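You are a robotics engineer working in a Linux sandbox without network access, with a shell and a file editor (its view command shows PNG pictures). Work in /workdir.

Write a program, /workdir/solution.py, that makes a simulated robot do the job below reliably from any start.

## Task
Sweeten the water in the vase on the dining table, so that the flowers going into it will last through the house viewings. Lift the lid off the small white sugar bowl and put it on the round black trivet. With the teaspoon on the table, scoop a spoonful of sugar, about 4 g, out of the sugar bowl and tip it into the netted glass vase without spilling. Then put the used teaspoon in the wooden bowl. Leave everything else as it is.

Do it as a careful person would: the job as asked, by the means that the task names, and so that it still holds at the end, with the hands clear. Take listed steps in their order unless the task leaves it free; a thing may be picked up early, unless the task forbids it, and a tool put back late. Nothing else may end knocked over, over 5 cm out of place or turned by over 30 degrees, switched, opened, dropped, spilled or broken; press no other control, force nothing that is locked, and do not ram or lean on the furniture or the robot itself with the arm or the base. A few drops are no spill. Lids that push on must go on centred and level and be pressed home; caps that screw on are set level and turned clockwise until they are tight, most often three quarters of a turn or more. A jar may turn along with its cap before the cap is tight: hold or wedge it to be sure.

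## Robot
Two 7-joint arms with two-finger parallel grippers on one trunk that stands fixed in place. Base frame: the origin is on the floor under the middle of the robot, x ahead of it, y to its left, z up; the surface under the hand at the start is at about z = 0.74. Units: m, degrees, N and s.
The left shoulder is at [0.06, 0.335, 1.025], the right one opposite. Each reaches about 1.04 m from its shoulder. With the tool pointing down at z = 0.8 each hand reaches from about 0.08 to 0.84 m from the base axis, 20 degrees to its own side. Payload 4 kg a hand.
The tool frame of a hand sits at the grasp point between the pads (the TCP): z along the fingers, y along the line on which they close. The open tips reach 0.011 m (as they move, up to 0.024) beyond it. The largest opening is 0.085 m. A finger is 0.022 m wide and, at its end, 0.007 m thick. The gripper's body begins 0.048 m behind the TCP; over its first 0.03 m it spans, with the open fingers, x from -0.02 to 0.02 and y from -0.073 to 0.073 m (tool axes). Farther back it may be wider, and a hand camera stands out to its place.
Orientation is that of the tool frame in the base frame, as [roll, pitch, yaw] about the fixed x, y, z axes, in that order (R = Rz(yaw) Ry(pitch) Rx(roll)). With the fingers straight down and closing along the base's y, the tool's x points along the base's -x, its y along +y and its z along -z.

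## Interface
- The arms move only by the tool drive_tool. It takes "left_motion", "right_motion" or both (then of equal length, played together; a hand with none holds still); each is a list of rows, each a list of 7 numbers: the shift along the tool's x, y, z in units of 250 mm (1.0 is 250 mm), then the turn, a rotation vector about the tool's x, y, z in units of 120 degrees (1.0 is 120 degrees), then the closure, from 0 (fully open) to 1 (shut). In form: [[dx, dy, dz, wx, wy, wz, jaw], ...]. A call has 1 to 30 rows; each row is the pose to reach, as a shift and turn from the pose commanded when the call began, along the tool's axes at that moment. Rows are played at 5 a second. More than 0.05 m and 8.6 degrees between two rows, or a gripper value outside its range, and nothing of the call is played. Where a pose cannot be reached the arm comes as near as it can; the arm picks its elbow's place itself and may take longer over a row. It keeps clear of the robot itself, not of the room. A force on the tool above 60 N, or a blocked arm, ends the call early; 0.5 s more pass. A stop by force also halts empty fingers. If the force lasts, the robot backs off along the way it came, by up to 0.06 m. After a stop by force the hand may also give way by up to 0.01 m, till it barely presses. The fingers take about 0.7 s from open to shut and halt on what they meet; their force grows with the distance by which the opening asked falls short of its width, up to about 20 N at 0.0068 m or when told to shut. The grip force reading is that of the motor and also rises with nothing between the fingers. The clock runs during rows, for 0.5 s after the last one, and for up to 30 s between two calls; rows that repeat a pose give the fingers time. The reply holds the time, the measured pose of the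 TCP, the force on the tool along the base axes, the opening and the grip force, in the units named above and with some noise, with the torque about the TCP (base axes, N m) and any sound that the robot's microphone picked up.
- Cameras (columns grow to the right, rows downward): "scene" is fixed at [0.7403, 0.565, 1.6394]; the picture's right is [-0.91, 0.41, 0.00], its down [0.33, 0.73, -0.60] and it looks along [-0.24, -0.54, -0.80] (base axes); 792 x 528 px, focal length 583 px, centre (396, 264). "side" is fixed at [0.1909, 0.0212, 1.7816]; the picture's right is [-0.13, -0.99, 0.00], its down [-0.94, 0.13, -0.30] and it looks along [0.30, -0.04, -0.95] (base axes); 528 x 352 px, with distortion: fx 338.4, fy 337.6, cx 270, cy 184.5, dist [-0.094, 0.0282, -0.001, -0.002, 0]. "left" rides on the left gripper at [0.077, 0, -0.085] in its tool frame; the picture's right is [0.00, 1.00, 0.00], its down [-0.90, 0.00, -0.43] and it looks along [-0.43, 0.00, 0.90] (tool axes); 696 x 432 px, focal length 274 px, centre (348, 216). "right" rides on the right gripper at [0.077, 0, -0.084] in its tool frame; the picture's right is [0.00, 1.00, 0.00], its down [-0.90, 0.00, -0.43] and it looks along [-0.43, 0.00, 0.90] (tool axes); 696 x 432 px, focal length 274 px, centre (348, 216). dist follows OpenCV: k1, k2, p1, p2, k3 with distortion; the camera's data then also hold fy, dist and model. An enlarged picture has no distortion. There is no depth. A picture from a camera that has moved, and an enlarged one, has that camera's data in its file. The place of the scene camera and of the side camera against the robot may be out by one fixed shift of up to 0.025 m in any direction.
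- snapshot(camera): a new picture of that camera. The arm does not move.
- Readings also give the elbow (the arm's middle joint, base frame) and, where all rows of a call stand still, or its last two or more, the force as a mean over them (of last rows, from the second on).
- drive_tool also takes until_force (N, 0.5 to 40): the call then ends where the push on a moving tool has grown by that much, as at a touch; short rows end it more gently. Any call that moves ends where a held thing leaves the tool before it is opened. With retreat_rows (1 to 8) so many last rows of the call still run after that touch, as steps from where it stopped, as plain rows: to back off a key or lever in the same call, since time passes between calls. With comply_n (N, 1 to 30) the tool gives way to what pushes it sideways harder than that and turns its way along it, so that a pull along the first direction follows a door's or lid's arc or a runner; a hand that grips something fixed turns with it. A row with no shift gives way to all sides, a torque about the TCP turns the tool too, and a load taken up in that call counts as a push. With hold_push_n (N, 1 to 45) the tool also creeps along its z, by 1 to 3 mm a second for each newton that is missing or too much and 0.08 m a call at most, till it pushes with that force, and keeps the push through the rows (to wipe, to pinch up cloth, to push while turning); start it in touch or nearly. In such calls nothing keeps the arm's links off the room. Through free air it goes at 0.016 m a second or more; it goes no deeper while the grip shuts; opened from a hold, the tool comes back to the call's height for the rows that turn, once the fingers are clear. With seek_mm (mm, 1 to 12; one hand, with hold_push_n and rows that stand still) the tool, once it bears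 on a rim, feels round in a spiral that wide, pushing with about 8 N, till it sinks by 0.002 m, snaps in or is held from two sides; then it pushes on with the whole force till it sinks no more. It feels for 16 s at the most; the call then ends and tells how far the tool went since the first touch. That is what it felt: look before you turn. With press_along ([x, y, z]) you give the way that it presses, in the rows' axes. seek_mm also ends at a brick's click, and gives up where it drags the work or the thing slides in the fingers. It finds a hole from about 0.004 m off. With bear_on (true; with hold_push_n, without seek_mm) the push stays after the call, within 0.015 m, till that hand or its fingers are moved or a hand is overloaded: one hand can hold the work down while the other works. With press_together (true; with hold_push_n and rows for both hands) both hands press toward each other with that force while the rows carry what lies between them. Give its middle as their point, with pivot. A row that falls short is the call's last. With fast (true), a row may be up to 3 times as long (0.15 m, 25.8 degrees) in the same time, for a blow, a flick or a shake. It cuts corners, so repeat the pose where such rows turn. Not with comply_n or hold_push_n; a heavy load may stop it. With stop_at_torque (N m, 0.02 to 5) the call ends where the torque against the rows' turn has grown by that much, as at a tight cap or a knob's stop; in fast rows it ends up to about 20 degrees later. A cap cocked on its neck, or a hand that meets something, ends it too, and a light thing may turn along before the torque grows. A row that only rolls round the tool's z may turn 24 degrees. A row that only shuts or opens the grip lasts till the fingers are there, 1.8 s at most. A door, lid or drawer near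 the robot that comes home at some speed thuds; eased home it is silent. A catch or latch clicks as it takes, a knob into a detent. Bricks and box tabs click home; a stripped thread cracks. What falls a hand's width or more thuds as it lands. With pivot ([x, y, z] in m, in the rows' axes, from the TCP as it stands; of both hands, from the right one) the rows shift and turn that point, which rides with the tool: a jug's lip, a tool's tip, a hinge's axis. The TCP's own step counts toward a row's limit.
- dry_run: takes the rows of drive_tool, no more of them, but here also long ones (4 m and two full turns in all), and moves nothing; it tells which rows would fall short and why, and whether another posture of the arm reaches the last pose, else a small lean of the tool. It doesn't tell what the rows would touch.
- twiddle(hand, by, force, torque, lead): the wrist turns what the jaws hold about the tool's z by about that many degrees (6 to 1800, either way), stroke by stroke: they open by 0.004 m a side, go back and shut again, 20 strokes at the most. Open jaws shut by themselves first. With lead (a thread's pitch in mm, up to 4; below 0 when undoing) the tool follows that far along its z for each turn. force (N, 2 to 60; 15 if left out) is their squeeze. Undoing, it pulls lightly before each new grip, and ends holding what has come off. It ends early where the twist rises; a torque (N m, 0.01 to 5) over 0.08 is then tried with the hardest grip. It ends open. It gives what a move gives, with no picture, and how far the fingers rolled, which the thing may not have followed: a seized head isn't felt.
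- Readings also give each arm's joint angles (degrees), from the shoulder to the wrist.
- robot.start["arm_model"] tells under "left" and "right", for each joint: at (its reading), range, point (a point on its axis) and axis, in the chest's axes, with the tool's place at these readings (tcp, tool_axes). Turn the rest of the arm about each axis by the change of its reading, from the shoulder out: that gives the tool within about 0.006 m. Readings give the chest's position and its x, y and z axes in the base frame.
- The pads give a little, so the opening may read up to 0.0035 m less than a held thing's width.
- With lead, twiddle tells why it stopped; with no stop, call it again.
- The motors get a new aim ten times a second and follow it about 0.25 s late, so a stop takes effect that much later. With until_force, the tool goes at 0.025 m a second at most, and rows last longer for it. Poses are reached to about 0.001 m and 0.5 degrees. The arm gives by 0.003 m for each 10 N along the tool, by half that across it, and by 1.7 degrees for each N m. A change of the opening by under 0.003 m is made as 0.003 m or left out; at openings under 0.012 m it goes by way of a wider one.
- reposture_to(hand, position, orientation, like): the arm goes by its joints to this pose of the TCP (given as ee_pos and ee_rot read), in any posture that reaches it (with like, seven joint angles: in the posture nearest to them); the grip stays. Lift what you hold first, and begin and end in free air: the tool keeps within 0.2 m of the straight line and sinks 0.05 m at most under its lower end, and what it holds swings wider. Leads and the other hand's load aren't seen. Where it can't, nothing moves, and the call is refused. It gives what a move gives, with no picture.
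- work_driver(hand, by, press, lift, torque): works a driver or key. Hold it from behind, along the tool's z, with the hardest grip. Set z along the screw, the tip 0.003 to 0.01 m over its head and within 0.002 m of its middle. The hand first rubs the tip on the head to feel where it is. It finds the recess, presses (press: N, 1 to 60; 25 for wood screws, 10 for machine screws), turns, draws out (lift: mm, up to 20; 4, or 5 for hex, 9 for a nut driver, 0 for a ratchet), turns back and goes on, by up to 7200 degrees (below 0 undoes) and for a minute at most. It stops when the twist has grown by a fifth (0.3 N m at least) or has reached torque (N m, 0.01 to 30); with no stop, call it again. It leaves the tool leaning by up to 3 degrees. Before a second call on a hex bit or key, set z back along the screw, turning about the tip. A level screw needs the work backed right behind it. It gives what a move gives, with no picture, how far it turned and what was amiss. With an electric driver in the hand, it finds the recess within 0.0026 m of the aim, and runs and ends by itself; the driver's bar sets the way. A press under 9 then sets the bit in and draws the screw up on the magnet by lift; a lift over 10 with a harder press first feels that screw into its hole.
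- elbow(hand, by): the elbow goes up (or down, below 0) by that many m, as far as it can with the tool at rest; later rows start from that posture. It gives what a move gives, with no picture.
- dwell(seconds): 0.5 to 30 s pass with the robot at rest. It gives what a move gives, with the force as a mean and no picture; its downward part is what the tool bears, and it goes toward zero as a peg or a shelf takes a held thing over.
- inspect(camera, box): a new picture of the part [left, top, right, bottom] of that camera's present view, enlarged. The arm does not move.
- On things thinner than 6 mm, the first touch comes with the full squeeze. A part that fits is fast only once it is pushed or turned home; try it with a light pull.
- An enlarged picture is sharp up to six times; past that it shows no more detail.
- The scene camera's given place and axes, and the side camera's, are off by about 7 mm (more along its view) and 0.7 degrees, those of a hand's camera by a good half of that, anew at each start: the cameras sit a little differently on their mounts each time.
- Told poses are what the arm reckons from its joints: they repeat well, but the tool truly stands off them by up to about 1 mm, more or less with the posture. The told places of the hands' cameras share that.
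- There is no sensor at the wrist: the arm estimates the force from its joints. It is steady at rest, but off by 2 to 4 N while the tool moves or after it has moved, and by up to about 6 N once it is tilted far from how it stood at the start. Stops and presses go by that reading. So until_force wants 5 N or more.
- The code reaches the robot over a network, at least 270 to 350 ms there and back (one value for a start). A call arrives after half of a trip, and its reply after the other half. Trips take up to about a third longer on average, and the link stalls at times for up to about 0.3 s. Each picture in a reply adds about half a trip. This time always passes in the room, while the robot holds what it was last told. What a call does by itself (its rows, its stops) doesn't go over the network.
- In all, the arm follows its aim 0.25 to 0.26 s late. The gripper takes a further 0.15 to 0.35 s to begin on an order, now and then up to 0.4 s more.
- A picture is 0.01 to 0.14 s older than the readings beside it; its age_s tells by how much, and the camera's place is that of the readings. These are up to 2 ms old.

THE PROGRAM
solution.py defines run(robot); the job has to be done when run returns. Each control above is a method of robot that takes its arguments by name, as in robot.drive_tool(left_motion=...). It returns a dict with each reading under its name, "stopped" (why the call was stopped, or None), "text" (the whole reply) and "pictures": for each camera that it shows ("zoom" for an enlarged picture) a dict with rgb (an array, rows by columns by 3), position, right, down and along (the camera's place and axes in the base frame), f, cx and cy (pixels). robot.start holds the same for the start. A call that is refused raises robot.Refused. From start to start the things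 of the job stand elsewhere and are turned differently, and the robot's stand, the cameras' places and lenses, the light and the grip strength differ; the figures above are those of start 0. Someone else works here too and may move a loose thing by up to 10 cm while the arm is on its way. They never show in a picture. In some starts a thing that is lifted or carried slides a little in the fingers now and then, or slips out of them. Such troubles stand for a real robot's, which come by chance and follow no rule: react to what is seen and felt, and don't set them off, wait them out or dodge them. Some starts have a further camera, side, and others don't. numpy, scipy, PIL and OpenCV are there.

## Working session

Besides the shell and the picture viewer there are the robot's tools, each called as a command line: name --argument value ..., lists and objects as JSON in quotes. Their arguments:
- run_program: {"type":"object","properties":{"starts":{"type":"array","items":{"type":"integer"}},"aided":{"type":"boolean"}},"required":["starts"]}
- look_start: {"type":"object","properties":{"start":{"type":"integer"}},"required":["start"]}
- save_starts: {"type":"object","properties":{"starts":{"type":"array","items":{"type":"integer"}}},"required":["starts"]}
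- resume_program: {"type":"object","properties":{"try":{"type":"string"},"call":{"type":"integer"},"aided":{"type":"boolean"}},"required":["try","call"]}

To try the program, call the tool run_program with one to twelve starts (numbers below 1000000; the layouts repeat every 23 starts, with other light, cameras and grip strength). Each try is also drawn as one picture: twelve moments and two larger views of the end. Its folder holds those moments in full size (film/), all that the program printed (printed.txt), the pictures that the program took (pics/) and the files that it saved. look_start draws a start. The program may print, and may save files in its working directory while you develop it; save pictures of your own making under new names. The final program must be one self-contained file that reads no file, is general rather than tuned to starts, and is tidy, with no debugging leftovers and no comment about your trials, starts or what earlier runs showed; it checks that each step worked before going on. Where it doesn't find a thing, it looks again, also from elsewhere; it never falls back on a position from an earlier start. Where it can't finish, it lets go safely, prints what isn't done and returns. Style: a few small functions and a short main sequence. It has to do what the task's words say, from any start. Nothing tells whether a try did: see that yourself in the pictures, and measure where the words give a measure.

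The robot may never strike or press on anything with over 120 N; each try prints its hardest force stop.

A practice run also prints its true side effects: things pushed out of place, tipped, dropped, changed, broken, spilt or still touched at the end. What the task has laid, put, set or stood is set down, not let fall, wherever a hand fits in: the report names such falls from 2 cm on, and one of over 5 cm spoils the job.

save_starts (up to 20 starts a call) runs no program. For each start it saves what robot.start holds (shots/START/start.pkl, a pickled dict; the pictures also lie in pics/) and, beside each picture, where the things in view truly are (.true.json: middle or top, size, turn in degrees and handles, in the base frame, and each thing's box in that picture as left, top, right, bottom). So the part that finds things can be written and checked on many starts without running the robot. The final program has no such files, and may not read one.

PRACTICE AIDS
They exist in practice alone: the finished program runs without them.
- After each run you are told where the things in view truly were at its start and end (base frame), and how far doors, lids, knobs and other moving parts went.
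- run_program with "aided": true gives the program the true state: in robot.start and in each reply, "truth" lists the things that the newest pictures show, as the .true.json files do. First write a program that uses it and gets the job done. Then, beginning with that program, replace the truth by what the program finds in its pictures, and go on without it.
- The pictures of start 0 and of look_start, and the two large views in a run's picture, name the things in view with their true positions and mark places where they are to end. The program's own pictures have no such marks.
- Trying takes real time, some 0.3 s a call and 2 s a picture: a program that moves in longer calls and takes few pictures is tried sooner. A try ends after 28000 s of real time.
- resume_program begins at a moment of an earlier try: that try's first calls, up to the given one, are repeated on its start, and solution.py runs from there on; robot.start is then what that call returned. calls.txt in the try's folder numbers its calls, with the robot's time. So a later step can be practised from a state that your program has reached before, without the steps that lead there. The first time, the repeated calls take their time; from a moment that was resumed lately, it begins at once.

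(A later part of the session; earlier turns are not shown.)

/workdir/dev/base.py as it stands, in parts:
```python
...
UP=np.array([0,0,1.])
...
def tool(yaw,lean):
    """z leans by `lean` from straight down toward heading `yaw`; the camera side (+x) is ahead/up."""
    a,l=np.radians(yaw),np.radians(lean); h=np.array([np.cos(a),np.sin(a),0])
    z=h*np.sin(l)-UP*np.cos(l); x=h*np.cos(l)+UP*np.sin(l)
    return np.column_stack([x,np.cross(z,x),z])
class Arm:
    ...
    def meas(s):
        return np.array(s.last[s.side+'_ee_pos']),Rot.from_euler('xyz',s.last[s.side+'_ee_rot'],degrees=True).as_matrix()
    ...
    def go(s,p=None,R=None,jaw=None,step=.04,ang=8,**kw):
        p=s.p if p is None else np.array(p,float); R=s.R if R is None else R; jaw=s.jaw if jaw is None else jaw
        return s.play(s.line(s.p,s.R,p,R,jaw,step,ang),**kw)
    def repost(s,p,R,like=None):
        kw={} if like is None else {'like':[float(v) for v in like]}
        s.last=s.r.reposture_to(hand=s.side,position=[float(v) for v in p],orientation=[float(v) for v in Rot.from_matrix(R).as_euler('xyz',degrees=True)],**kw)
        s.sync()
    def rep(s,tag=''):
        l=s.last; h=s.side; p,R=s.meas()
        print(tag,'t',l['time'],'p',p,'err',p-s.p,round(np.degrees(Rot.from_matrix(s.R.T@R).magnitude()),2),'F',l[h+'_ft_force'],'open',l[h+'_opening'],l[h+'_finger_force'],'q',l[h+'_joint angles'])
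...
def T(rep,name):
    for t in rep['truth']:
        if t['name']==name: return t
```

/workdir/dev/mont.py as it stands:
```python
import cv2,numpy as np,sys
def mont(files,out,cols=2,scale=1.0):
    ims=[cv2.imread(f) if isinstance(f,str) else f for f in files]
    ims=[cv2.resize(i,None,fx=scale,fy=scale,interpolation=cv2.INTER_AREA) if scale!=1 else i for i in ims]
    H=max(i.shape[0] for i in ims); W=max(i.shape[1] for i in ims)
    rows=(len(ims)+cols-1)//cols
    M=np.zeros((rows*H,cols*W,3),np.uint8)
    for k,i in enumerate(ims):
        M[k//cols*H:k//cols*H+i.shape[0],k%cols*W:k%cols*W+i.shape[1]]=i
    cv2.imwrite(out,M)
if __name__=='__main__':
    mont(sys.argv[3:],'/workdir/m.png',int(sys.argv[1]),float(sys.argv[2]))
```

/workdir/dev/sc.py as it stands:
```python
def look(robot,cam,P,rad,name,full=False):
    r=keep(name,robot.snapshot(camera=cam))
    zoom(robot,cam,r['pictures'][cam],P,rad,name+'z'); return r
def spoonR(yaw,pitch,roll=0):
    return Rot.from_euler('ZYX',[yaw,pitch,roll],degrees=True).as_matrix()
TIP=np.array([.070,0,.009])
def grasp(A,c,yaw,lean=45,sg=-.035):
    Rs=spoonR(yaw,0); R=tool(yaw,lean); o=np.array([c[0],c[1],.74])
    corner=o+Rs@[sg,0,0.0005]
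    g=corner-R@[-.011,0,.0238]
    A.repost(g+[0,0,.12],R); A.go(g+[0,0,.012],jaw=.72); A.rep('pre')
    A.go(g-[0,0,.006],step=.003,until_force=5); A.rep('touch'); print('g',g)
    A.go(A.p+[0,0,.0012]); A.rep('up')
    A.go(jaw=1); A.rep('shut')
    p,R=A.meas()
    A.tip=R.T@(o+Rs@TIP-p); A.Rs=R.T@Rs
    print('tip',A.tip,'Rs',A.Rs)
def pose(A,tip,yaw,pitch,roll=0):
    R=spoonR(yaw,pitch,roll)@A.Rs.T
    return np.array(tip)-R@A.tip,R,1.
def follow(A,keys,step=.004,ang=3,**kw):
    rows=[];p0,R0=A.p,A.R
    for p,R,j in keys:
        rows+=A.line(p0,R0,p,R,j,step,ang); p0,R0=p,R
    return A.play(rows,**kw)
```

```bash
cd /workdir/runs/006_start0/; cut -c1-330 printed.txt | head -24; cd pics; python3 /workdir/dev/mont.py 3 .7 $(ls *zoom.png | tail -6)
```

```text
v t 54.0 p [ 0.3886 -0.2528  0.7653] err [-0.0004  0.0002 -0.0005] 0.25 F [-0.5, 1.4, -1.0] open 0.0253 0.0 q [-10.3, 39.5, -32.5, 126.0, 48.0, 27.6, 120.7]
shut t 55.6 p [ 0.3887 -0.2528  0.7656] err [-0.0003  0.0002 -0.0002] 0.25 F [-0.4, 1.2, -0.7] open 0.0073 19.4 q [-10.3, 39.5, -32.5, 126.0, 48.0, 27.6, 120.7]
{'name': 'teaspoon', 'centre': [0.537, -0.289, 0.747], 'size': [0.14, 0.029, 0.014], 'yaw': 35.0, 'tilt': 18, 'foot_top_z': [0.736, 0.759], 'handles': [[0.521, -0.3, 0.747]]}
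pre t 71.4 p [ 0.5003 -0.3136  0.7768] err [-0.0006  0.0007 -0.0003] 0.22 F [-0.4, 1.0, 0.4] open 0.0227 0.2 q [-62.2, 69.4, -57.6, 136.3, -18.6, -28.0, 93.3]
STOP stopped in row 7 (right hand): the force on the tool changed by as much as was asked; the commanded pose now lies on the row's line, as far along as the tool got
touch t 73.8 p [ 0.5002 -0.3141  0.7648] err [0. 0. 0.] 0.0 F [-0.5, 1.0, 0.7] open 0.0227 0.1 q [-61.8, 71.4, -56.4, 136.0, -17.0, -29.3, 93.3]
g [ 0.5009 -0.3143  0.7651]
up t 74.9 p [ 0.5004 -0.3138  0.7658] err [ 0.0002  0.0003 -0.0002] 0.1 F [0.0, 1.8, -0.2] open 0.0227 0.0 q [-61.8, 71.2, -56.4, 136.1, -17.1, -29.2, 93.3]
shut t 76.6 p [ 0.5005 -0.3139  0.7658] err [ 0.0003  0.0002 -0.0002] 0.1 F [0.1, 1.7, -0.2] open 0.008 19.9 q [-61.8, 71.2, -56.4, 136.1, -17.1, -29.2, 93.3]
tip [0.0685 0.0004 0.0929] Rs [[ 0.7046  0.      0.7096]
 [-0.0012 -1.      0.0012]
 [ 0.7096 -0.0017 -0.7046]]
lifted t 78.5 p [ 0.5011 -0.3141  0.8657] err [ 0.0009  0.     -0.0003] 0.18 F [0.3, 1.2, 0.5] open 0.008 19.8 q [-65.4, 50.2, -63.3, 135.3, -25.6, -13.1, 86.1]
{'name': 'teaspoon', 'centre': [0.538, -0.288, 0.847], 'size': [0.14, 0.029, 0.014], 'yaw': 36.0, 'tilt': 18, 'foot_top_z': [0.835, 0.859], 'handles': [[0.522, -0.3, 0.847]]} [ 0.5367 -0.2891  0.8472]
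over t 84.1 p [ 0.6418 -0.0375  0.9257] err [-0.0042 -0.0043 -0.0016] 4.3 F [-1.5, 0.4, -1.9] open 0.008 19.7 q [28.6, 70.8, 9.1, 6.6, -5.1, 112.6, 18.5]
{'name': 'teaspoon', 'centre': [0.649, -0.031, 0.879], 'size': [0.14, 0.029, 0.014], 'yaw': 47.0, 'tilt': 58, 'foot_top_z': [0.814, 0.943], 'handles': [[0.641, -0.039, 0.895]]}
[{'name': 'sugar bowl lid', 'centre': [0.67, 0.269, 0.776], 'size': [0.078, 0.078, 0.036], 'yaw': -90.0, 'tilt': 0, 'foot_top_z': [0.758, 0.794], 'handles': [[0.67, 0.269, 0.79]]}, {'name': 'trivet', 'centre': [0.67, 0.27, 0.749], 'size': [0.18, 0.18, 0.018], 'yaw': -90.0, 'tilt': 0, 'foot_top_z': [0.74, 0.758]}, {'name': 'teasp
dig t 89.7 p [ 0.6496 -0.0294  0.8561] err [-0.0004 -0.0001 -0.001 ] 4.6 F [-1.0, 0.0, -1.3] open 0.0025 14.3 q [29.8, 64.9, 8.0, 32.3, -5.1, 88.8, 19.2]
dig t 93.8 p [ 0.6457 -0.0342  0.8449] err [ 0.0012  0.0005 -0.0006] 4.5 F [-1.1, 1.3, 0.5] open 0.0025 14.2 q [26.5, 49.5, 3.5, 68.9, -8.7, 51.0, 25.4]
dig t 97.1 p [ 0.6381 -0.0426  0.8432] err [ 0.0014 -0.     -0.0018] 4.3 F [-1.3, 2.2, 1.5] open 0.0025 13.9 q [21.9, 44.5, -1.3, 83.1, -12.0, 33.8, 31.2]
dig t 101.7 p [ 0.6174 -0.0624  0.8242] err [ 0.0015  0.0009 -0.0046] 4.42 F [0.9, 0.9, -0.6] open 0.0027 14.7 q [-17.6, 59.7, -46.6, 116.2, -2.0, -27.2, 51.5]
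[{'name': 'sugar bowl lid', 'centre': [0.67, 0.269, 0.776], 'size': [0.078, 0.078, 0.036], 'yaw': -90.0, 'tilt': 0, 'foot_top_z': [0.758, 0.794], 'handles': [[0.67, 0.269, 0.79]]}, {'name': 'trivet', 'centre': [0.67, 0.27, 0.749], 'size': [0.18, 0.18, 0.018], 'yaw': -90.0, 'tilt': 0, 'foot_top_z': [0.74, 0.758]}, {'name': 'teasp
```

View /workdir/m.png

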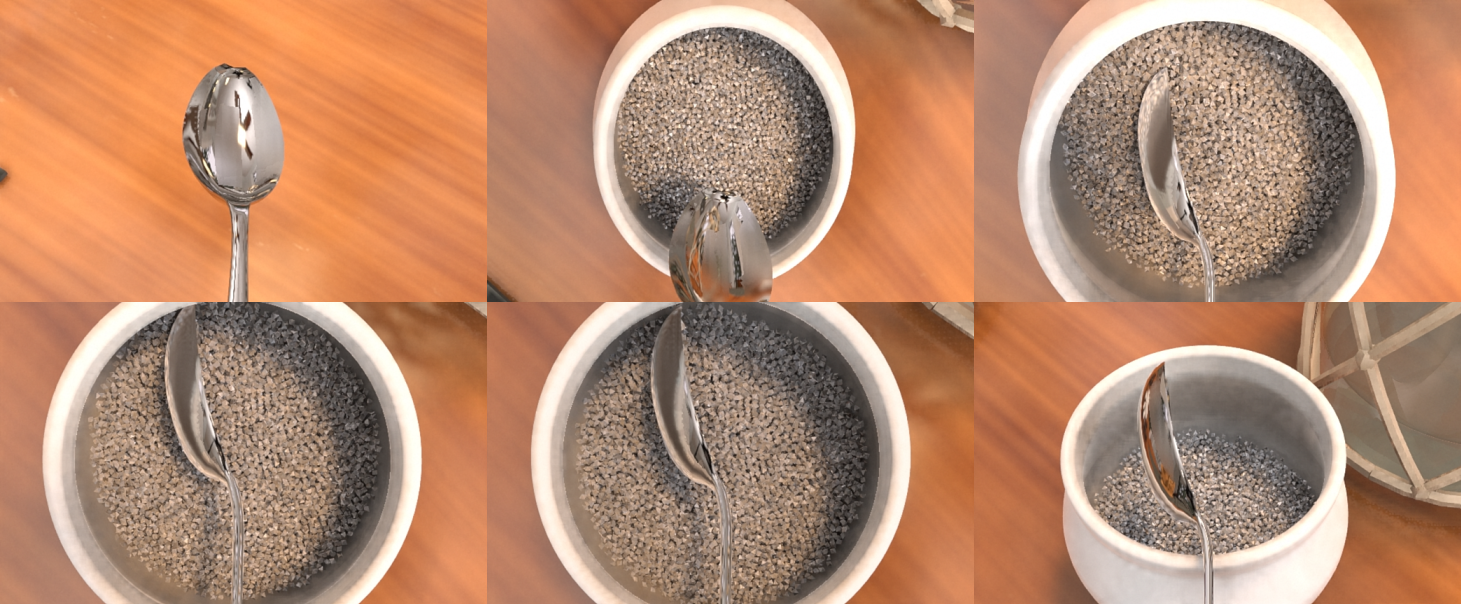

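```bash
cd /workdir/runs/006_start0/; cat calls.txt | tr '\n' ';' | cut -c1-1500; ls film pics | tr '\n' ' '
```

```text
1 1.7 s drive_tool;2 9.5 s reposture_to;3 11.3 s drive_tool;4 11.7 s snapshot;5 12.3 s inspect;6 14.2 s drive_tool;7 14.5 s snapshot;8 15.0 s inspect;9 16.8 s drive_tool;10 18.2 s drive_tool;11 18.6 s snapshot;12 19.1 s inspect;13 21.5 s drive_tool;14 23.0 s drive_tool;15 25.1 s drive_tool;16 26.6 s drive_tool;17 27.9 s drive_tool;18 28.2 s snapshot;19 28.7 s inspect;20 30.3 s drive_tool;21 32.8 s drive_tool;22 33.1 s snapshot;23 33.6 s inspect;24 37.0 s drive_tool;25 37.3 s snapshot;26 37.9 s inspect;27 40.7 s drive_tool;28 44.4 s drive_tool;29 44.8 s snapshot;30 45.4 s inspect;31 49.5 s drive_tool;32 51.9 s drive_tool;33 54.0 s drive_tool;34 55.6 s drive_tool;35 57.1 s drive_tool;36 59.7 s drive_tool;37 61.2 s drive_tool;38 62.6 s drive_tool;39 64.2 s drive_tool;40 64.5 s snapshot;41 70.0 s reposture_to;42 71.4 s drive_tool;43 73.8 s drive_tool;44 74.9 s drive_tool;45 76.6 s drive_tool;46 78.5 s drive_tool;47 78.8 s snapshot;48 79.4 s inspect;49 84.1 s drive_tool;50 84.4 s snapshot;51 84.9 s inspect;52 89.7 s drive_tool;53 90.1 s snapshot;54 90.6 s inspect;55 93.8 s drive_tool;56 94.1 s snapshot;57 94.7 s inspect;58 97.1 s drive_tool;59 97.5 s snapshot;60 98.0 s inspect;61 101.7 s drive_tool;62 102.1 s snapshot;63 102.7 s inspect;
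film: 00_45s.png 01_52s.png 02_57s.png 03_63s.png 04_70s.png 05_77s.png 06_77s.png 07_84s.png 08_90s.png 09_97s.png 10_103s.png 11_103s.png  pics: 052_right.json 052_right.png 061_right.json 061_right.png 062_zoom.json 062_zoom.png 065_right.json 065_right.png 066_zoom.json 066_zoom.png 069_right.json 069_right.png 070_zoom.json 070_zoom.png 072_right.json 072_right.png 073_zoom.json 073_zoom.png 076_right.json 076_right.png 077_zoom.json 077_zoom.png 079_right.json 079_right.png 080_zoom.json 080_zoom.png 
```

View /workdir/runs/006_start0/film.png

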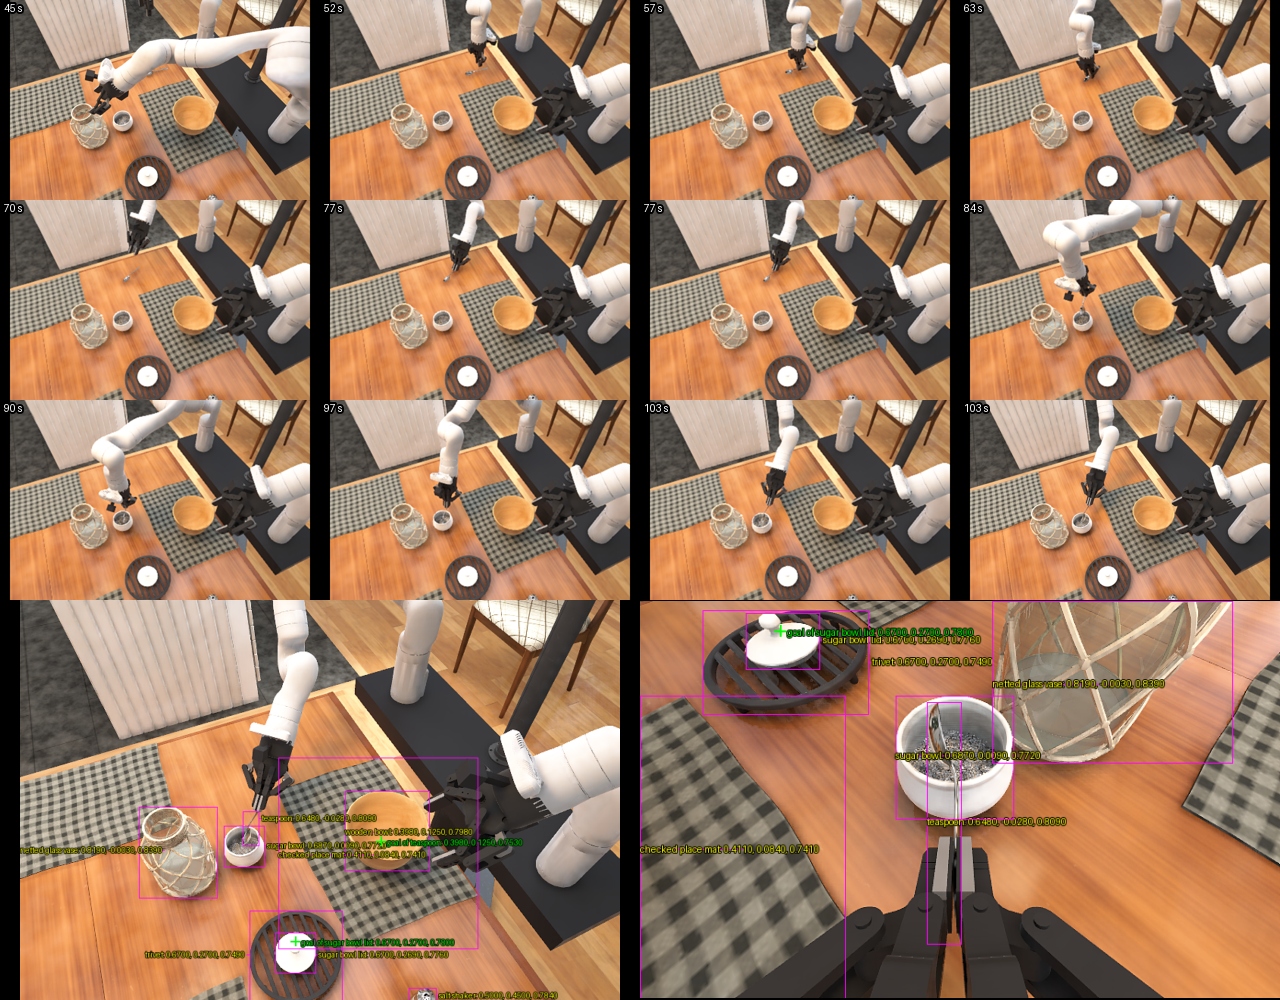

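```bash
cd /workdir; cat >> dev/sc.py <<'E'
def sp(A,tag):
    A.rep(tag); t=T(A.last,'teaspoon')
    if t: print('    spoon',t['centre'],t['yaw'],t['tilt'],t['foot_top_z'],t['handles'])
E
cat > dev/p4.py <<'E'
def run(robot):
    L=Arm(robot,'left'); A=Arm(robot,'right')
    robot.snapshot(camera='scene')
    R=tool(181,0); g=np.array([.401-.012,-.253,.74+.0238+.002])
    A.go(g+[0,0,.05],R,jaw=.7); A.go(g,step=.01); sp(A,'v'); A.go(jaw=1); sp(A,'shut'); A.go(g+[0,0,.012],step=.006); sp(A,'lift')
    look(robot,'right',np.array([.401,-.253,.76]),.07,'a')
    e=np.array([.56,-.27,g[2]])-spoonR(40,0)@[.012,0,0]
    A.go(e+[0,0,.012],tool(220,0),step=.02,ang=5); sp(A,'moved'); A.go(e,step=.005); sp(A,'down');
    look(robot,'right',np.array([.56,-.27,.75]),.07,'b')
    A.go(jaw=.7); sp(A,'open'); A.go(e+[0,0,.12]); sp(A,'away')
    for i in range(4):
        A.last=robot.dwell(seconds=.7); sp(A,'wait')
    look(robot,'right',np.array([.56,-.27,.75]),.07,'c')
E
cat dev/base.py dev/sc.py dev/p4.py > solution.py
```

```text
(no output)
```

resume_program --try "runs/004_start0" --call 31 --aided true

```text
start 0: the program ran to its end; ended at 75 s after 19 calls; force stops 0; side effects: none; picture: runs/007_start0/film.png
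truly, at the start (base frame, m): sugar bowl lid middle [0.68, 0.0, 0.816], turned -90.0 degrees; trivet middle [0.67, 0.27, 0.749], turned -90.0 degrees; teaspoon middle [0.401, -0.253, 0.747], turned 1.0 degrees; sugar bowl middle [0.68, 0.0, 0.772], turned -90.0 degrees; netted glass vase middle [0.819, -0.003, 0.839], turned -174.0 degrees; wooden bowl middle [0.398, 0.125, 0.798], turned 171.0 degrees; checked place mat middle [0.411, 0.084, 0.741], its own corners [[0.263, 0.311, 0.742], [0.264, -0.131, 0.742], [0.556, -0.138, 0.742], [0.555, 0.304, 0.742]], 100% lying open; salt shaker middle [0.5, 0.45, 0.784], turned -90.0 degrees
truly, at the end (base frame, m): sugar bowl lid middle [0.67, 0.269, 0.776], turned -90.0 degrees; trivet middle [0.67, 0.27, 0.749], turned -90.0 degrees; teaspoon middle [0.56, -0.27, 0.747], turned 40.0 degrees; sugar bowl middle [0.68, 0.0, 0.772], turned -90.0 degrees; netted glass vase middle [0.819, -0.003, 0.839], turned -174.0 degrees; wooden bowl middle [0.398, 0.125, 0.798], turned 171.0 degrees; salt shaker middle [0.5, 0.45, 0.784], turned -90.0 degrees; checked place mat middle [0.411, 0.084, 0.741], its own corners [[0.263, 0.311, 0.742], [0.264, -0.131, 0.742], [0.556, -0.138, 0.742], [0.555, 0.304, 0.742]], 100% lying open
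en 0.0253 0.0 q [-10.7, 39.5, -32.7, 125.9, 47.6, 27.7, 121.0]
    spoon [0.401, -0.253, 0.747] 1.0 0 [0.74, 0.754] [[0.382, -0.253, 0.747]]
shut t 56.3 p [ 0.3887 -0.2531  0.7663] err [-0.0003 -0.0001  0.0005] 0.22 F [-1.9, 2.1, -1.5] open 0.0073 19.4 q [-10.7, 39.4, -32.7, 126.0, 47.6, 27.7, 120.9]
    spoon [0.401, -0.253, 0.747] 1.0 0 [0.74, 0.754] [[0.382, -0.253, 0.747]]
lift t 57.8 p [ 0.3898 -0.2524  0.7775] err [ 0.0008  0.0006 -0.0003] 0.28 F [-1.1, 0.9, -1.3] open 0.0073 20.1 q [-12.3, 38.3, -35.1, 125.4, 45.4, 29.9, 122.8]
    spoon [0.402, -0.252, 0.758] 1.0 0 [0.751, 0.766] [[0.383, -0.253, 0.758]]
moved t 61.5 p [ 0.5514 -0.2779  0.7778] err [ 0.0006 -0.0002  0.    ] 0.22 F [-1.0, 0.7, -1.5] open 0.0073 19.4 q [-22.8, 56.3, -50.8, 94.8, 51.9, 55.2, 172.4]
    spoon [0.561, -0.27, 0.759] 40.0 0 [0.752, 0.766] [[0.546, -0.282, 0.758]]
down t 63.1 p [ 0.5509 -0.2776  0.766 ] err [0.0001 0.0001 0.0002] 0.36 F [-1.4, 0.1, 0.8] open 0.0073 20.0 q [-22.3, 57.1, -49.7, 95.4, 53.0, 53.8, 171.5]
    spoon [0.56, -0.27, 0.747] 40.0 0 [0.74, 0.754] [[0.545, -0.282, 0.747]]
open t 65.6 p [ 0.5509 -0.2776  0.7659] err [0.0001 0.0001 0.0001] 0.28 F [-1.4, 0.1, -0.1] open 0.026 0.0 q [-22.3, 57.1, -49.8, 95.4, 53.0, 53.8, 171.5]
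    spoon [0.56, -0.27, 0.747] 40.0 0 [0.74, 0.754] [[0.545, -0.282, 0.747]]
away t 67.1 p [ 0.5507 -0.2781  0.886 ] err [-0.0001 -0.0004  0.0002] 0.22 F [-1.3, 0.8, -2.4] open 0.026 0.0 q [-28.9, 52.3, -66.7, 89.4, 49.8, 72.1, 173.9]
    spoon [0.56, -0.27, 0.747] 40.0 0 [0.74, 0.754] [[0.545, -0.282, 0.747]]
wait t 68.6 p [ 0.5508 -0.2777  0.8857] err [-0.      0.     -0.0001] 0.22 F [-1.6, 0.9, -2.1] open 0.026 0.0 q [-28.8, 52.3, -66.7, 89.3, 49.7, 72.1, 174.0]
    spoon [0.56, -0.27, 0.747] 40.0 0 [0.74, 0.754] [[0.545, -0.282, 0.747]]
wait t 70.2 p [ 0.5508 -0.2777  0.8857] err [-0.      0.     -0.0001] 0.22 F [-1.5, 0.9, -2.2] open 0.026 0.0 q [-28.8, 52.3, -66.7, 89.3, 49.7, 72.1, 174.0]
    spoon [0.56, -0.27, 0.747] 40.0 0 [0.74, 0.754] [[0.545, -0.282, 0.747]]
wait t 71.8 p [ 0.5508 -0.2777  0.8857] err [-0.      0.     -0.0001] 0.22 F [-1.6, 0.9, -2.2] open 0.026 0.0 q [-28.8, 52.3, -66.7, 89.3, 49.7, 72.1, 174.0]
    spoon [0.56, -0.27, 0.747] 40.0 0 [0.74, 0.754] [[0.545, -0.282, 0.747]]
wait t 73.4 p [ 0.5508 -0.2777  0.8857] err [-0.      0.     -0.0001] 0.22 F [-1.5, 0.9, -2.1] open 0.026 0.1 q [-28.8, 52.3, -66.7, 89.3, 49.7, 72.1, 174.0]
    spoon [0.56, -0.27, 0.747] 40.0 0 [0.74, 0.754] [[0.545, -0.282, 0.747]]
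```

```bash
cd /workdir; cat > dev/p5.py <<'E'
def run(robot):
    L=Arm(robot,'left'); A=Arm(robot,'right')
    robot.snapshot(camera='scene')
    grasp(A,[.56,-.27],40,60,-.033); sp(A,'grasped')
    A.go(A.p+[0,0,.1],step=.02); sp(A,'lifted')
    r=look(robot,'right',A.p+A.R@A.tip*.7,.04,'a')
    b=np.array([.68,0,0]); yaw=45; h=np.array([np.cos(np.radians(yaw)),np.sin(np.radians(yaw)),0])
    K=lambda r,z,ph: pose(A,b+h*r+UP*z,yaw,ph)
    follow(A,[K(.015,.85,20),K(.015,.82,40)],.03,7); sp(A,'over')
    r=look(robot,'right',b+UP*.79,.05,'b')
    follow(A,[K(.008,.79,48),K(-.003,.77,58),K(.008,.753,56)]); sp(A,'dig')
    r=look(robot,'right',b+UP*.77,.04,'c')
    follow(A,[K(.022,.754,47),K(.030,.762,38)]); sp(A,'dig')
    r=look(robot,'right',b+UP*.77,.04,'d')
    follow(A,[K(.031,.775,29)]); sp(A,'dig')
    r=look(robot,'right',b+UP*.77,.04,'e')
    follow(A,[K(.029,.79,16),K(.027,.803,2),K(.025,.82,-4)]); sp(A,'dig')
    r=look(robot,'right',b+UP*.81,.04,'f'); print(T(r,'sugar bowl'))
E
cat dev/base.py dev/sc.py dev/p5.py > solution.py
```

```text
(no output)
```

resume_program --try "runs/007_start0" --call 50 --aided true

```text
start 0: the program ran to its end; ended at 111 s after 24 calls; force stops 0; side effects: tea spoon is still touched; something was spilt; picture: runs/008_start0/film.png
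truly, at the start (base frame, m): sugar bowl lid middle [0.68, 0.0, 0.816], turned -90.0 degrees; trivet middle [0.67, 0.27, 0.749], turned -90.0 degrees; teaspoon middle [0.401, -0.253, 0.747], turned 1.0 degrees; sugar bowl middle [0.68, 0.0, 0.772], turned -90.0 degrees; netted glass vase middle [0.819, -0.003, 0.839], turned -174.0 degrees; wooden bowl middle [0.398, 0.125, 0.798], turned 171.0 degrees; checked place mat middle [0.411, 0.084, 0.741], its own corners [[0.263, 0.311, 0.742], [0.264, -0.131, 0.742], [0.556, -0.138, 0.742], [0.555, 0.304, 0.742]], 100% lying open; salt shaker middle [0.5, 0.45, 0.784], turned -90.0 degrees
truly, at the end (base frame, m): sugar bowl lid middle [0.67, 0.269, 0.776], turned -90.0 degrees; trivet middle [0.67, 0.27, 0.749], turned -90.0 degrees; teaspoon middle [0.649, -0.032, 0.813], turned 45.0 degrees; sugar bowl middle [0.68, 0.0, 0.772], turned -90.0 degrees; netted glass vase middle [0.819, -0.003, 0.839], turned -174.0 degrees; wooden bowl middle [0.398, 0.125, 0.798], turned 171.0 degrees; checked place mat middle [0.411, 0.084, 0.741], its own corners [[0.263, 0.311, 0.742], [0.264, -0.131, 0.742], [0.556, -0.138, 0.742], [0.555, 0.304, 0.742]], 100% lying open; salt shaker middle [0.5, 0.45, 0.784], turned -90.0 degrees
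 as much as was asked; the commanded pose now lies on the row's line, as far along as the tool got
touch t 84.5 p [ 0.5233 -0.3018  0.7615] err [0. 0. 0.] 0.0 F [1.3, 0.2, 1.7] open 0.0232 0.6 q [-72.5, 90.7, -60.6, 130.5, -7.2, -21.6, 108.0]
g [ 0.5231 -0.3009  0.7619]
up t 85.7 p [ 0.5231 -0.3014  0.7626] err [-0.0002  0.0004 -0.0001] 0.05 F [1.5, 1.3, 1.1] open 0.0232 0.2 q [-72.4, 90.5, -60.6, 130.6, -7.3, -21.5, 107.9]
shut t 87.3 p [ 0.5232 -0.3016  0.7627] err [-0.0001  0.0002  0.    ] 0.0 F [1.6, 1.1, 1.3] open 0.008 19.4 q [-72.4, 90.5, -60.6, 130.6, -7.3, -21.5, 107.9]
tip [ 0.0474 -0.0004  0.1095] Rs [[ 0.5    -0.0009  0.866 ]
 [ 0.0013 -1.     -0.0017]
 [ 0.866   0.002  -0.5   ]]
grasped t 87.3 p [ 0.5232 -0.3016  0.7627] err [-0.0001  0.0002  0.    ] 0.0 F [1.6, 1.1, 1.3] open 0.008 19.4 q [-72.4, 90.5, -60.6, 130.6, -7.3, -21.5, 107.9]
    spoon [0.56, -0.27, 0.747] 40.0 0 [0.74, 0.754] [[0.545, -0.282, 0.747]]
lifted t 89.2 p [ 0.5232 -0.3012  0.8629] err [-0.0001  0.0006  0.0002] 0.1 F [1.7, 1.7, -0.2] open 0.008 19.8 q [-73.1, 73.8, -69.8, 134.0, -17.9, -16.8, 101.0]
    spoon [0.56, -0.27, 0.847] 40.0 0 [0.84, 0.855] [[0.545, -0.282, 0.847]]
over t 94.1 p [ 0.6332 -0.048   0.9064] err [ 0.0002 -0.0003 -0.0003] 0.12 F [-1.7, -1.1, 0.2] open 0.008 19.6 q [33.6, 39.8, 19.8, 80.8, -29.6, 46.1, 42.7]
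    spoon [0.652, -0.029, 0.863] 45.0 40 [0.813, 0.914] [[0.642, -0.039, 0.876]]
dig t 99.2 p [ 0.6474 -0.0335  0.8584] err [ 0.0002  0.0001 -0.0005] 0.21 F [-1.8, 1.2, -0.1] open 0.008 20.0 q [35.6, 55.3, 23.9, 55.5, -22.5, 69.5, 30.4]
    spoon [0.657, -0.023, 0.809] 45.0 56 [0.747, 0.871] [[0.65, -0.031, 0.825]]
dig t 102.6 p [ 0.6424 -0.0387  0.8458] err [0.0009 0.0005 0.    ] 0.27 F [0.3, 1.4, -1.2] open 0.008 19.9 q [30.9, 44.7, 14.3, 83.9, -32.2, 35.8, 46.2]
    spoon [0.662, -0.018, 0.803] 45.0 38 [0.755, 0.852] [[0.652, -0.029, 0.815]]
dig t 105.1 p [ 0.6343 -0.0474  0.8442] err [ 0.0006 -0.0003 -0.0002] 0.2 F [-0.9, 0.4, -1.6] open 0.008 19.8 q [19.6, 41.4, -0.8, 95.9, -41.4, 18.3, 61.8]
    spoon [0.659, -0.022, 0.807] 45.0 29 [0.767, 0.847] [[0.647, -0.034, 0.816]]
dig t 109.7 p [ 0.6142 -0.067   0.8248] err [ 0.0004 -0.     -0.0006] 0.31 F [2.3, 1.6, -0.1] open 0.008 20.0 q [-30.5, 81.4, -64.7, 120.4, -4.8, -39.5, 79.8]
    spoon [0.649, -0.032, 0.813] 45.0 4 [0.801, 0.825] [[0.636, -0.045, 0.811]]
{'name': 'sugar bowl', 'centre': [0.68, 0.0, 0.772], 'size': [0.089, 0.089, 0.065], 'yaw': -90.0, 'tilt': 0, 'foot_top_z': [0.74, 0.805]}
```

```bash
cd /workdir/runs/008_start0/; cut -c1-250 printed.txt | head -12; cd pics; python3 /workdir/dev/mont.py 3 .7 $(ls *zoom.png | tail -6)
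```

```text
pre t 82.1 p [ 0.5231 -0.3017  0.774 ] err [-0.     -0.0008  0.0001] 0.05 F [1.7, 1.0, 0.7] open 0.0232 0.0 q [-72.5, 88.9, -61.8, 131.2, -8.9, -21.3, 107.7]
STOP stopped in row 7 (right hand): the force on the tool changed by as much as was asked; the commanded pose now lies on the row's line, as far along as the tool got
touch t 84.5 p [ 0.5233 -0.3018  0.7615] err [0. 0. 0.] 0.0 F [1.3, 0.2, 1.7] open 0.0232 0.6 q [-72.5, 90.7, -60.6, 130.5, -7.2, -21.6, 108.0]
g [ 0.5231 -0.3009  0.7619]
up t 85.7 p [ 0.5231 -0.3014  0.7626] err [-0.0002  0.0004 -0.0001] 0.05 F [1.5, 1.3, 1.1] open 0.0232 0.2 q [-72.4, 90.5, -60.6, 130.6, -7.3, -21.5, 107.9]
shut t 87.3 p [ 0.5232 -0.3016  0.7627] err [-0.0001  0.0002  0.    ] 0.0 F [1.6, 1.1, 1.3] open 0.008 19.4 q [-72.4, 90.5, -60.6, 130.6, -7.3, -21.5, 107.9]
tip [ 0.0474 -0.0004  0.1095] Rs [[ 0.5    -0.0009  0.866 ]
 [ 0.0013 -1.     -0.0017]
 [ 0.866   0.002  -0.5   ]]
grasped t 87.3 p [ 0.5232 -0.3016  0.7627] err [-0.0001  0.0002  0.    ] 0.0 F [1.6, 1.1, 1.3] open 0.008 19.4 q [-72.4, 90.5, -60.6, 130.6, -7.3, -21.5, 107.9]
    spoon [0.56, -0.27, 0.747] 40.0 0 [0.74, 0.754] [[0.545, -0.282, 0.747]]
lifted t 89.2 p [ 0.5232 -0.3012  0.8629] err [-0.0001  0.0006  0.0002] 0.1 F [1.7, 1.7, -0.2] open 0.008 19.8 q [-73.1, 73.8, -69.8, 134.0, -17.9, -16.8, 101.0]
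```

View /workdir/m.png

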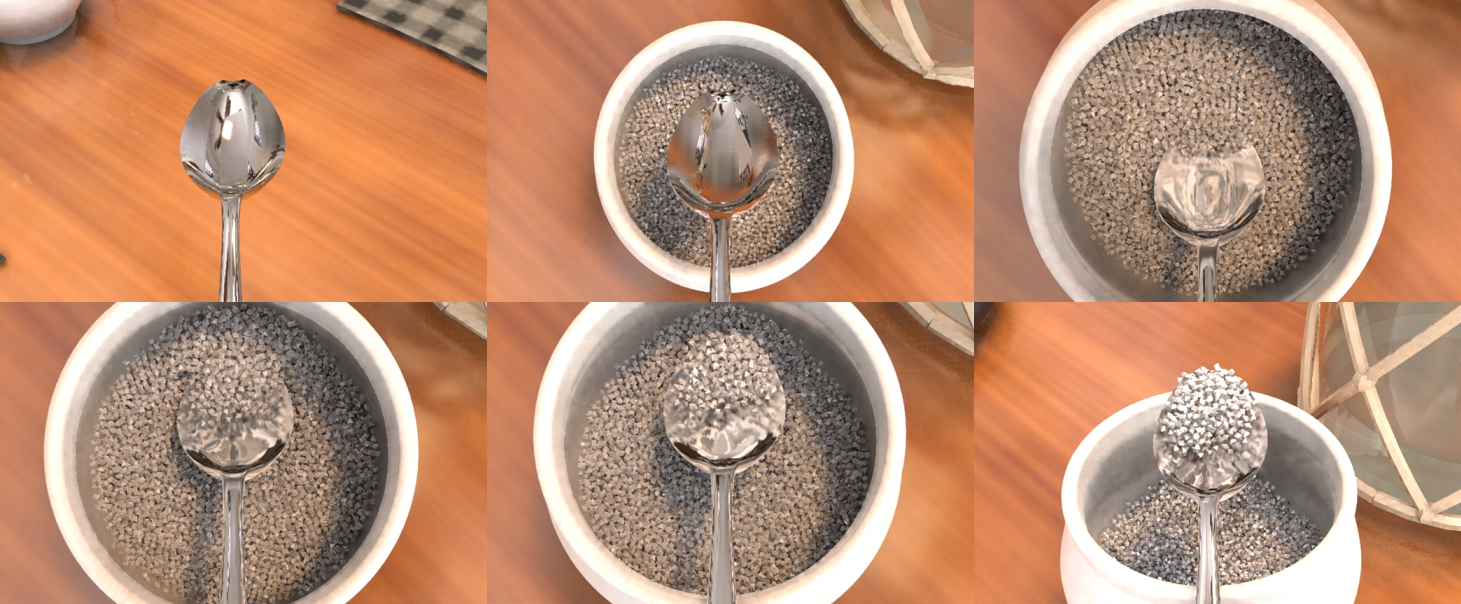

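```bash
cd /workdir; cat >> dev/sc.py <<'E'
def resume_hold(A,tip=(0.0474,-0.0004,0.1095),lean=60):
    A.jaw=1.; A.tip=np.array(tip); A.Rs=tool(0,lean).T
def sideview(robot,L,c,yaw,name,dist=.15,rad=.03,up=0):
    R=tool(yaw-90,90-up); d=Rot.from_euler('ZY',[yaw-90,up],degrees=True).apply([1,0,0])
    L.go(c-d*dist-R@[.077,0,-.084],R); L.rep('view')
    look(robot,'left',c,rad,name)
E
cat > dev/p6.py <<'E'
def run(robot):
    L=Arm(robot,'left'); A=Arm(robot,'right'); resume_hold(A)
    robot.snapshot(camera='scene')
    follow(A,[pose(A,[.69,0.01,1.0],45,-4),pose(A,[.72,-0.03,1.05],20,-4)],.015,3); sp(A,'up')
    look(robot,'right',A.p+A.R@A.tip*.8,.03,'a')
    c=np.array([.72,-.03,1.05])-spoonR(20,-4)@[.023,0,0]
    L.repost([.62,.2,1.0],tool(-70,90))
    sideview(robot,L,c,20,'b'); sideview(robot,L,c,20,'c',rad=.08); sideview(robot,L,c,20,'d',up=35)
    L.go([.55,.3,1.1])
    v=np.array([.819,-.003,0]); yaw=45
    def P(z,pitch,roll):
        return pose(A,v+UP*z+spoonR(yaw,pitch,roll)@[.023,0,0],yaw,pitch,roll)
    follow(A,[P(1.0,-4,0),P(.958,-4,0)],.015,3); sp(A,'vase')
    look(robot,'right',v+UP*.94,.05,'e')
    follow(A,[P(.953,10,40),P(.953,20,60)],.015,5); sp(A,'vase')
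    look(robot,'right',v+UP*.94,.05,'f')
    follow(A,[P(.953,25,100)],.015,5); sp(A,'vase')
    look(robot,'right',v+UP*.94,.05,'g')
    follow(A,[P(.958,0,0),pose(A,[.72,-0.03,1.05],20,0)],.03,7); sp(A,'vase')
    c=np.array([.72,-.03,1.05])-spoonR(20,0)@[.023,0,0]
    look(robot,'right',A.p+A.R@A.tip*.8,.03,'h')
    sideview(robot,L,c,20,'i')
    L.go([.55,.3,1.1])
E
cat dev/base.py dev/sc.py dev/p6.py > solution.py
```

```text
(no output)
```

resume_program --try "runs/008_start0" --call 74 --aided true

```text
start 0: the program ran to its end; ended at 161 s after 31 calls; force stops 0; side effects: tea spoon is still touched; picture: runs/009_start0/film.png
truly, at the start (base frame, m): sugar bowl lid middle [0.68, 0.0, 0.816], turned -90.0 degrees; trivet middle [0.67, 0.27, 0.749], turned -90.0 degrees; teaspoon middle [0.401, -0.253, 0.747], turned 1.0 degrees; sugar bowl middle [0.68, 0.0, 0.772], turned -90.0 degrees; netted glass vase middle [0.819, -0.003, 0.839], turned -174.0 degrees; wooden bowl middle [0.398, 0.125, 0.798], turned 171.0 degrees; checked place mat middle [0.411, 0.084, 0.741], its own corners [[0.263, 0.311, 0.742], [0.264, -0.131, 0.742], [0.556, -0.138, 0.742], [0.555, 0.304, 0.742]], 100% lying open; salt shaker middle [0.5, 0.45, 0.784], turned -90.0 degrees
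truly, at the end (base frame, m): sugar bowl lid middle [0.67, 0.269, 0.776], turned -90.0 degrees; trivet middle [0.67, 0.27, 0.749], turned -90.0 degrees; teaspoon middle [0.651, -0.055, 1.044], turned 20.0 degrees; sugar bowl middle [0.68, 0.0, 0.772], turned -90.0 degrees; netted glass vase middle [0.819, -0.003, 0.839], turned -174.0 degrees; wooden bowl middle [0.398, 0.125, 0.798], turned 171.0 degrees; salt shaker middle [0.5, 0.45, 0.784], turned -90.0 degrees; checked place mat middle [0.411, 0.084, 0.741], its own corners [[0.263, 0.311, 0.742], [0.264, -0.131, 0.742], [0.556, -0.138, 0.742], [0.555, 0.304, 0.742]], 100% lying open
up t 116.7 p [ 0.6071 -0.0718  1.0558] err [-0.001  -0.0007  0.0004] 0.2 F [1.2, 2.8, -0.1] open 0.008 20.2 q [-19.1, 35.7, -70.3, 120.7, -51.6, -47.9, 64.1]
    spoon [0.654, -0.054, 1.044] 20.0 4 [1.031, 1.056] [[0.636, -0.061, 1.042]]
view t 125.9 p [0.6748 0.0252 0.9718] err [-0.0011  0.001   0.0004] 0.1 F [0.4, 0.1, 0.3] open 0.0853 0.0 q [-34.1, 89.1, -76.8, 91.4, -45.4, 18.4, 136.4]
view t 128.8 p [0.6748 0.0251 0.9719] err [-0.0011  0.0009  0.0005] 0.1 F [0.3, 0.0, 0.4] open 0.0853 0.0 q [-34.1, 89.1, -76.8, 91.4, -45.4, 18.4, 136.4]
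view t 131.7 p [0.665  0.056  1.0244] err [0.0002 0.0015 0.0012] 0.2 F [0.8, 0.9, -1.0] open 0.0853 0.1 q [-18.5, 42.9, -39.9, 83.4, -36.2, 38.4, 88.3]
vase t 138.9 p [ 0.75   -0.0716  0.9658] err [-0.0012 -0.0003  0.0008] 0.4 F [2.1, 0.9, 0.8] open 0.008 20.1 q [-26.1, 61.2, -62.3, 93.9, -29.1, -7.6, 85.2]
    spoon [0.785, -0.037, 0.952] 45.0 3 [0.942, 0.963] [[0.771, -0.051, 0.951]]
vase t 143.8 p [ 0.765  -0.0732  0.9924] err [-0.0006  0.0002  0.0006] 0.47 F [2.1, 2.1, 0.3] open 0.008 19.7 q [-9.3, 57.5, -24.3, 54.7, -41.7, 58.7, 19.9]
    spoon [0.784, -0.033, 0.968] 47.0 64 [0.928, 1.008] [[0.772, -0.046, 0.975]]
vase t 147.5 p [ 0.7656 -0.0749  0.9908] err [-0.0008 -0.0004 -0.0001] 0.25 F [2.0, 1.6, -0.3] open 0.008 19.9 q [-14.9, 63.0, -29.0, 60.2, -57.1, 58.5, 0.6]
    spoon [0.786, -0.031, 0.973] 47.0 102 [0.93, 1.016] [[0.773, -0.044, 0.981]]
vase t 153.7 p [ 0.6075 -0.0714  1.0629] err [-0.0013 -0.0005 -0.0008] 0.1 F [0.9, 2.7, 0.4] open 0.008 19.7 q [-16.1, 27.6, -61.9, 116.5, -61.8, -35.5, 68.6]
    spoon [0.651, -0.055, 1.044] 20.0 7 [1.029, 1.059] [[0.633, -0.062, 1.045]]
view t 157.5 p [0.6746 0.0243 0.9727] err [-0.0012  0.0001 -0.0003] 0.1 F [1.5, -0.4, -0.8] open 0.0853 0.0 q [-31.6, 80.5, -65.1, 91.7, -68.5, 28.2, 151.9]
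```

```bash
cd /workdir/runs/009_start0/; cd pics; python3 /workdir/dev/mont.py 3 .7 $(ls *zoom.png | tail -9)
```

```text
(no output)
```

View /workdir/m.png

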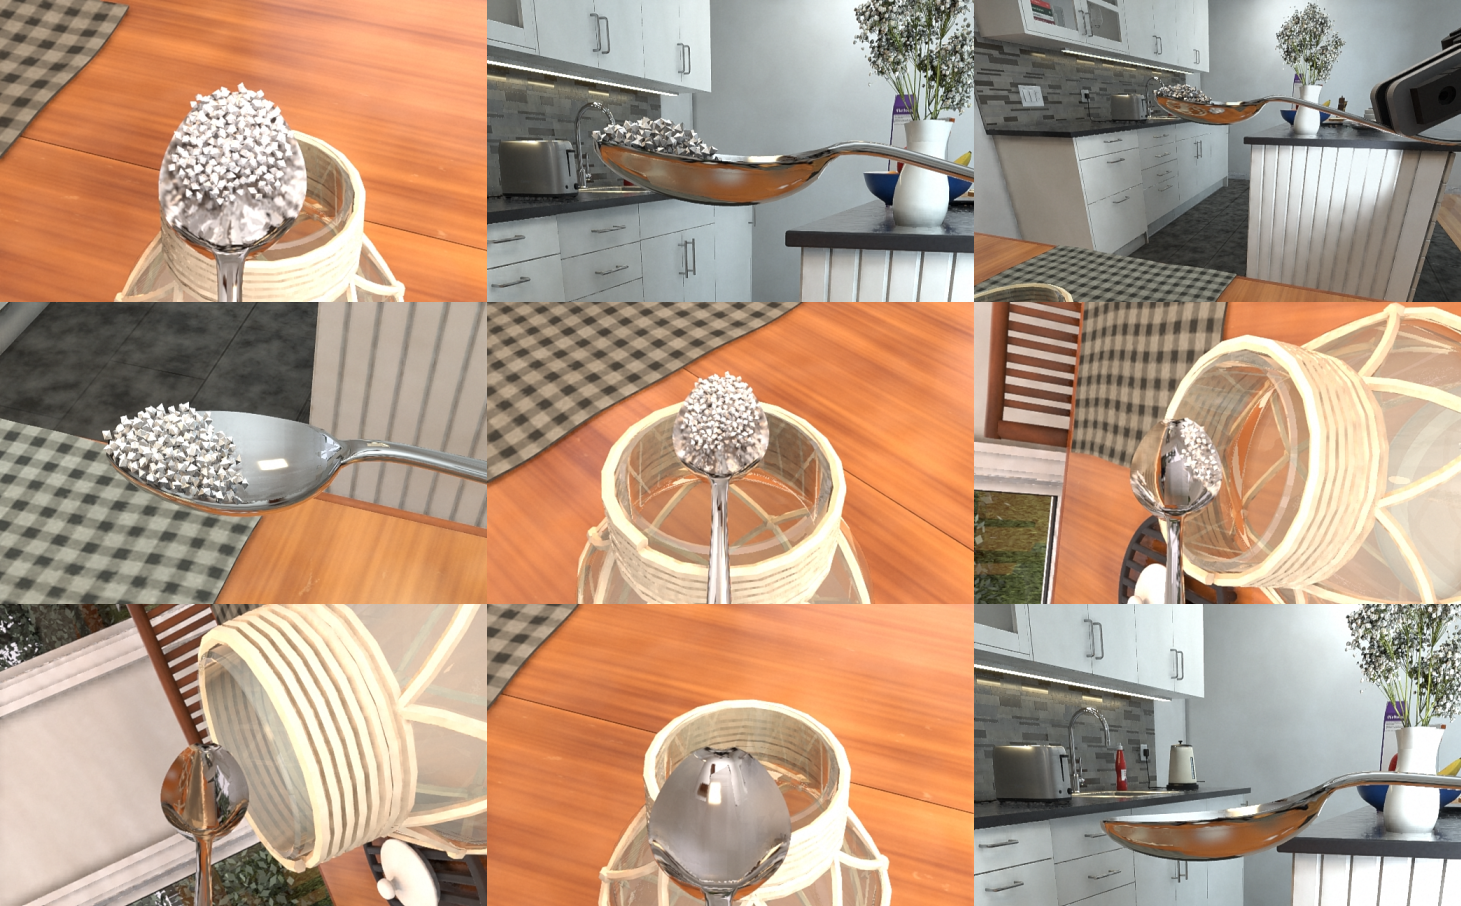

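```bash
cd /workdir; grep -n "" runs/008_start0/calls.txt | sed -n '50,66p' | tr '\n' ';'; cat > dev/p7.py <<'E'
def run(robot):
    L=Arm(robot,'left'); A=Arm(robot,'right'); resume_hold(A)
    robot.snapshot(camera='scene')
    b=np.array([.68,0,0]); yaw=45; h=np.array([np.cos(np.radians(yaw)),np.sin(np.radians(yaw)),0])
    K=lambda r,z,ph: pose(A,b+h*r+UP*z,yaw,ph)
    def st(tag):
        t=T(A.last,'teaspoon'); s=T(A.last,'sugar bowl'); p,R=A.meas(); tip=p+R@A.tip; c=tip-R@A.Rs@[.07,0,.002]
        print(tag,'tip',round((tip-b)@h,4),round(tip[2],4),'F',A.last['right_ft_force'],'dsp',np.round((np.array(t['centre'])-c)*1000,1),t['tilt'],'bowl',s['centre'],s['tilt'])
    follow(A,[K(.008,.79,48),K(-.003,.77,58),K(.002,.753,62)])
    for z in np.arange(.751,.741,-.0015):
        follow(A,[K(.002,z,64)]); st('floor')
        if abs(T(A.last,'teaspoon')['tilt']-64)>1.5: break
    follow(A,[K(.010,.76,58),K(.022,.756,50)]); st('a')
    for r in np.arange(.024,.04,.002):
        follow(A,[K(r,.756,46)]); st('wall756')
        if abs(T(A.last,'sugar bowl')['centre'][0]-.68)>.0015: break
E
cat dev/base.py dev/sc.py dev/p7.py > solution.py
```

```text
50:50 74.3 s inspect;51:51 74.8 s snapshot;52:52 80.4 s reposture_to;53:53 82.1 s drive_tool;54:54 84.5 s drive_tool;55:55 85.7 s drive_tool;56:56 87.3 s drive_tool;57:57 89.2 s drive_tool;58:58 89.6 s snapshot;59:59 90.0 s inspect;60:60 94.1 s drive_tool;61:61 94.4 s snapshot;62:62 94.9 s inspect;63:63 99.2 s drive_tool;64:64 99.5 s snapshot;65:65 100.0 s inspect;66:66 102.6 s drive_tool;
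```

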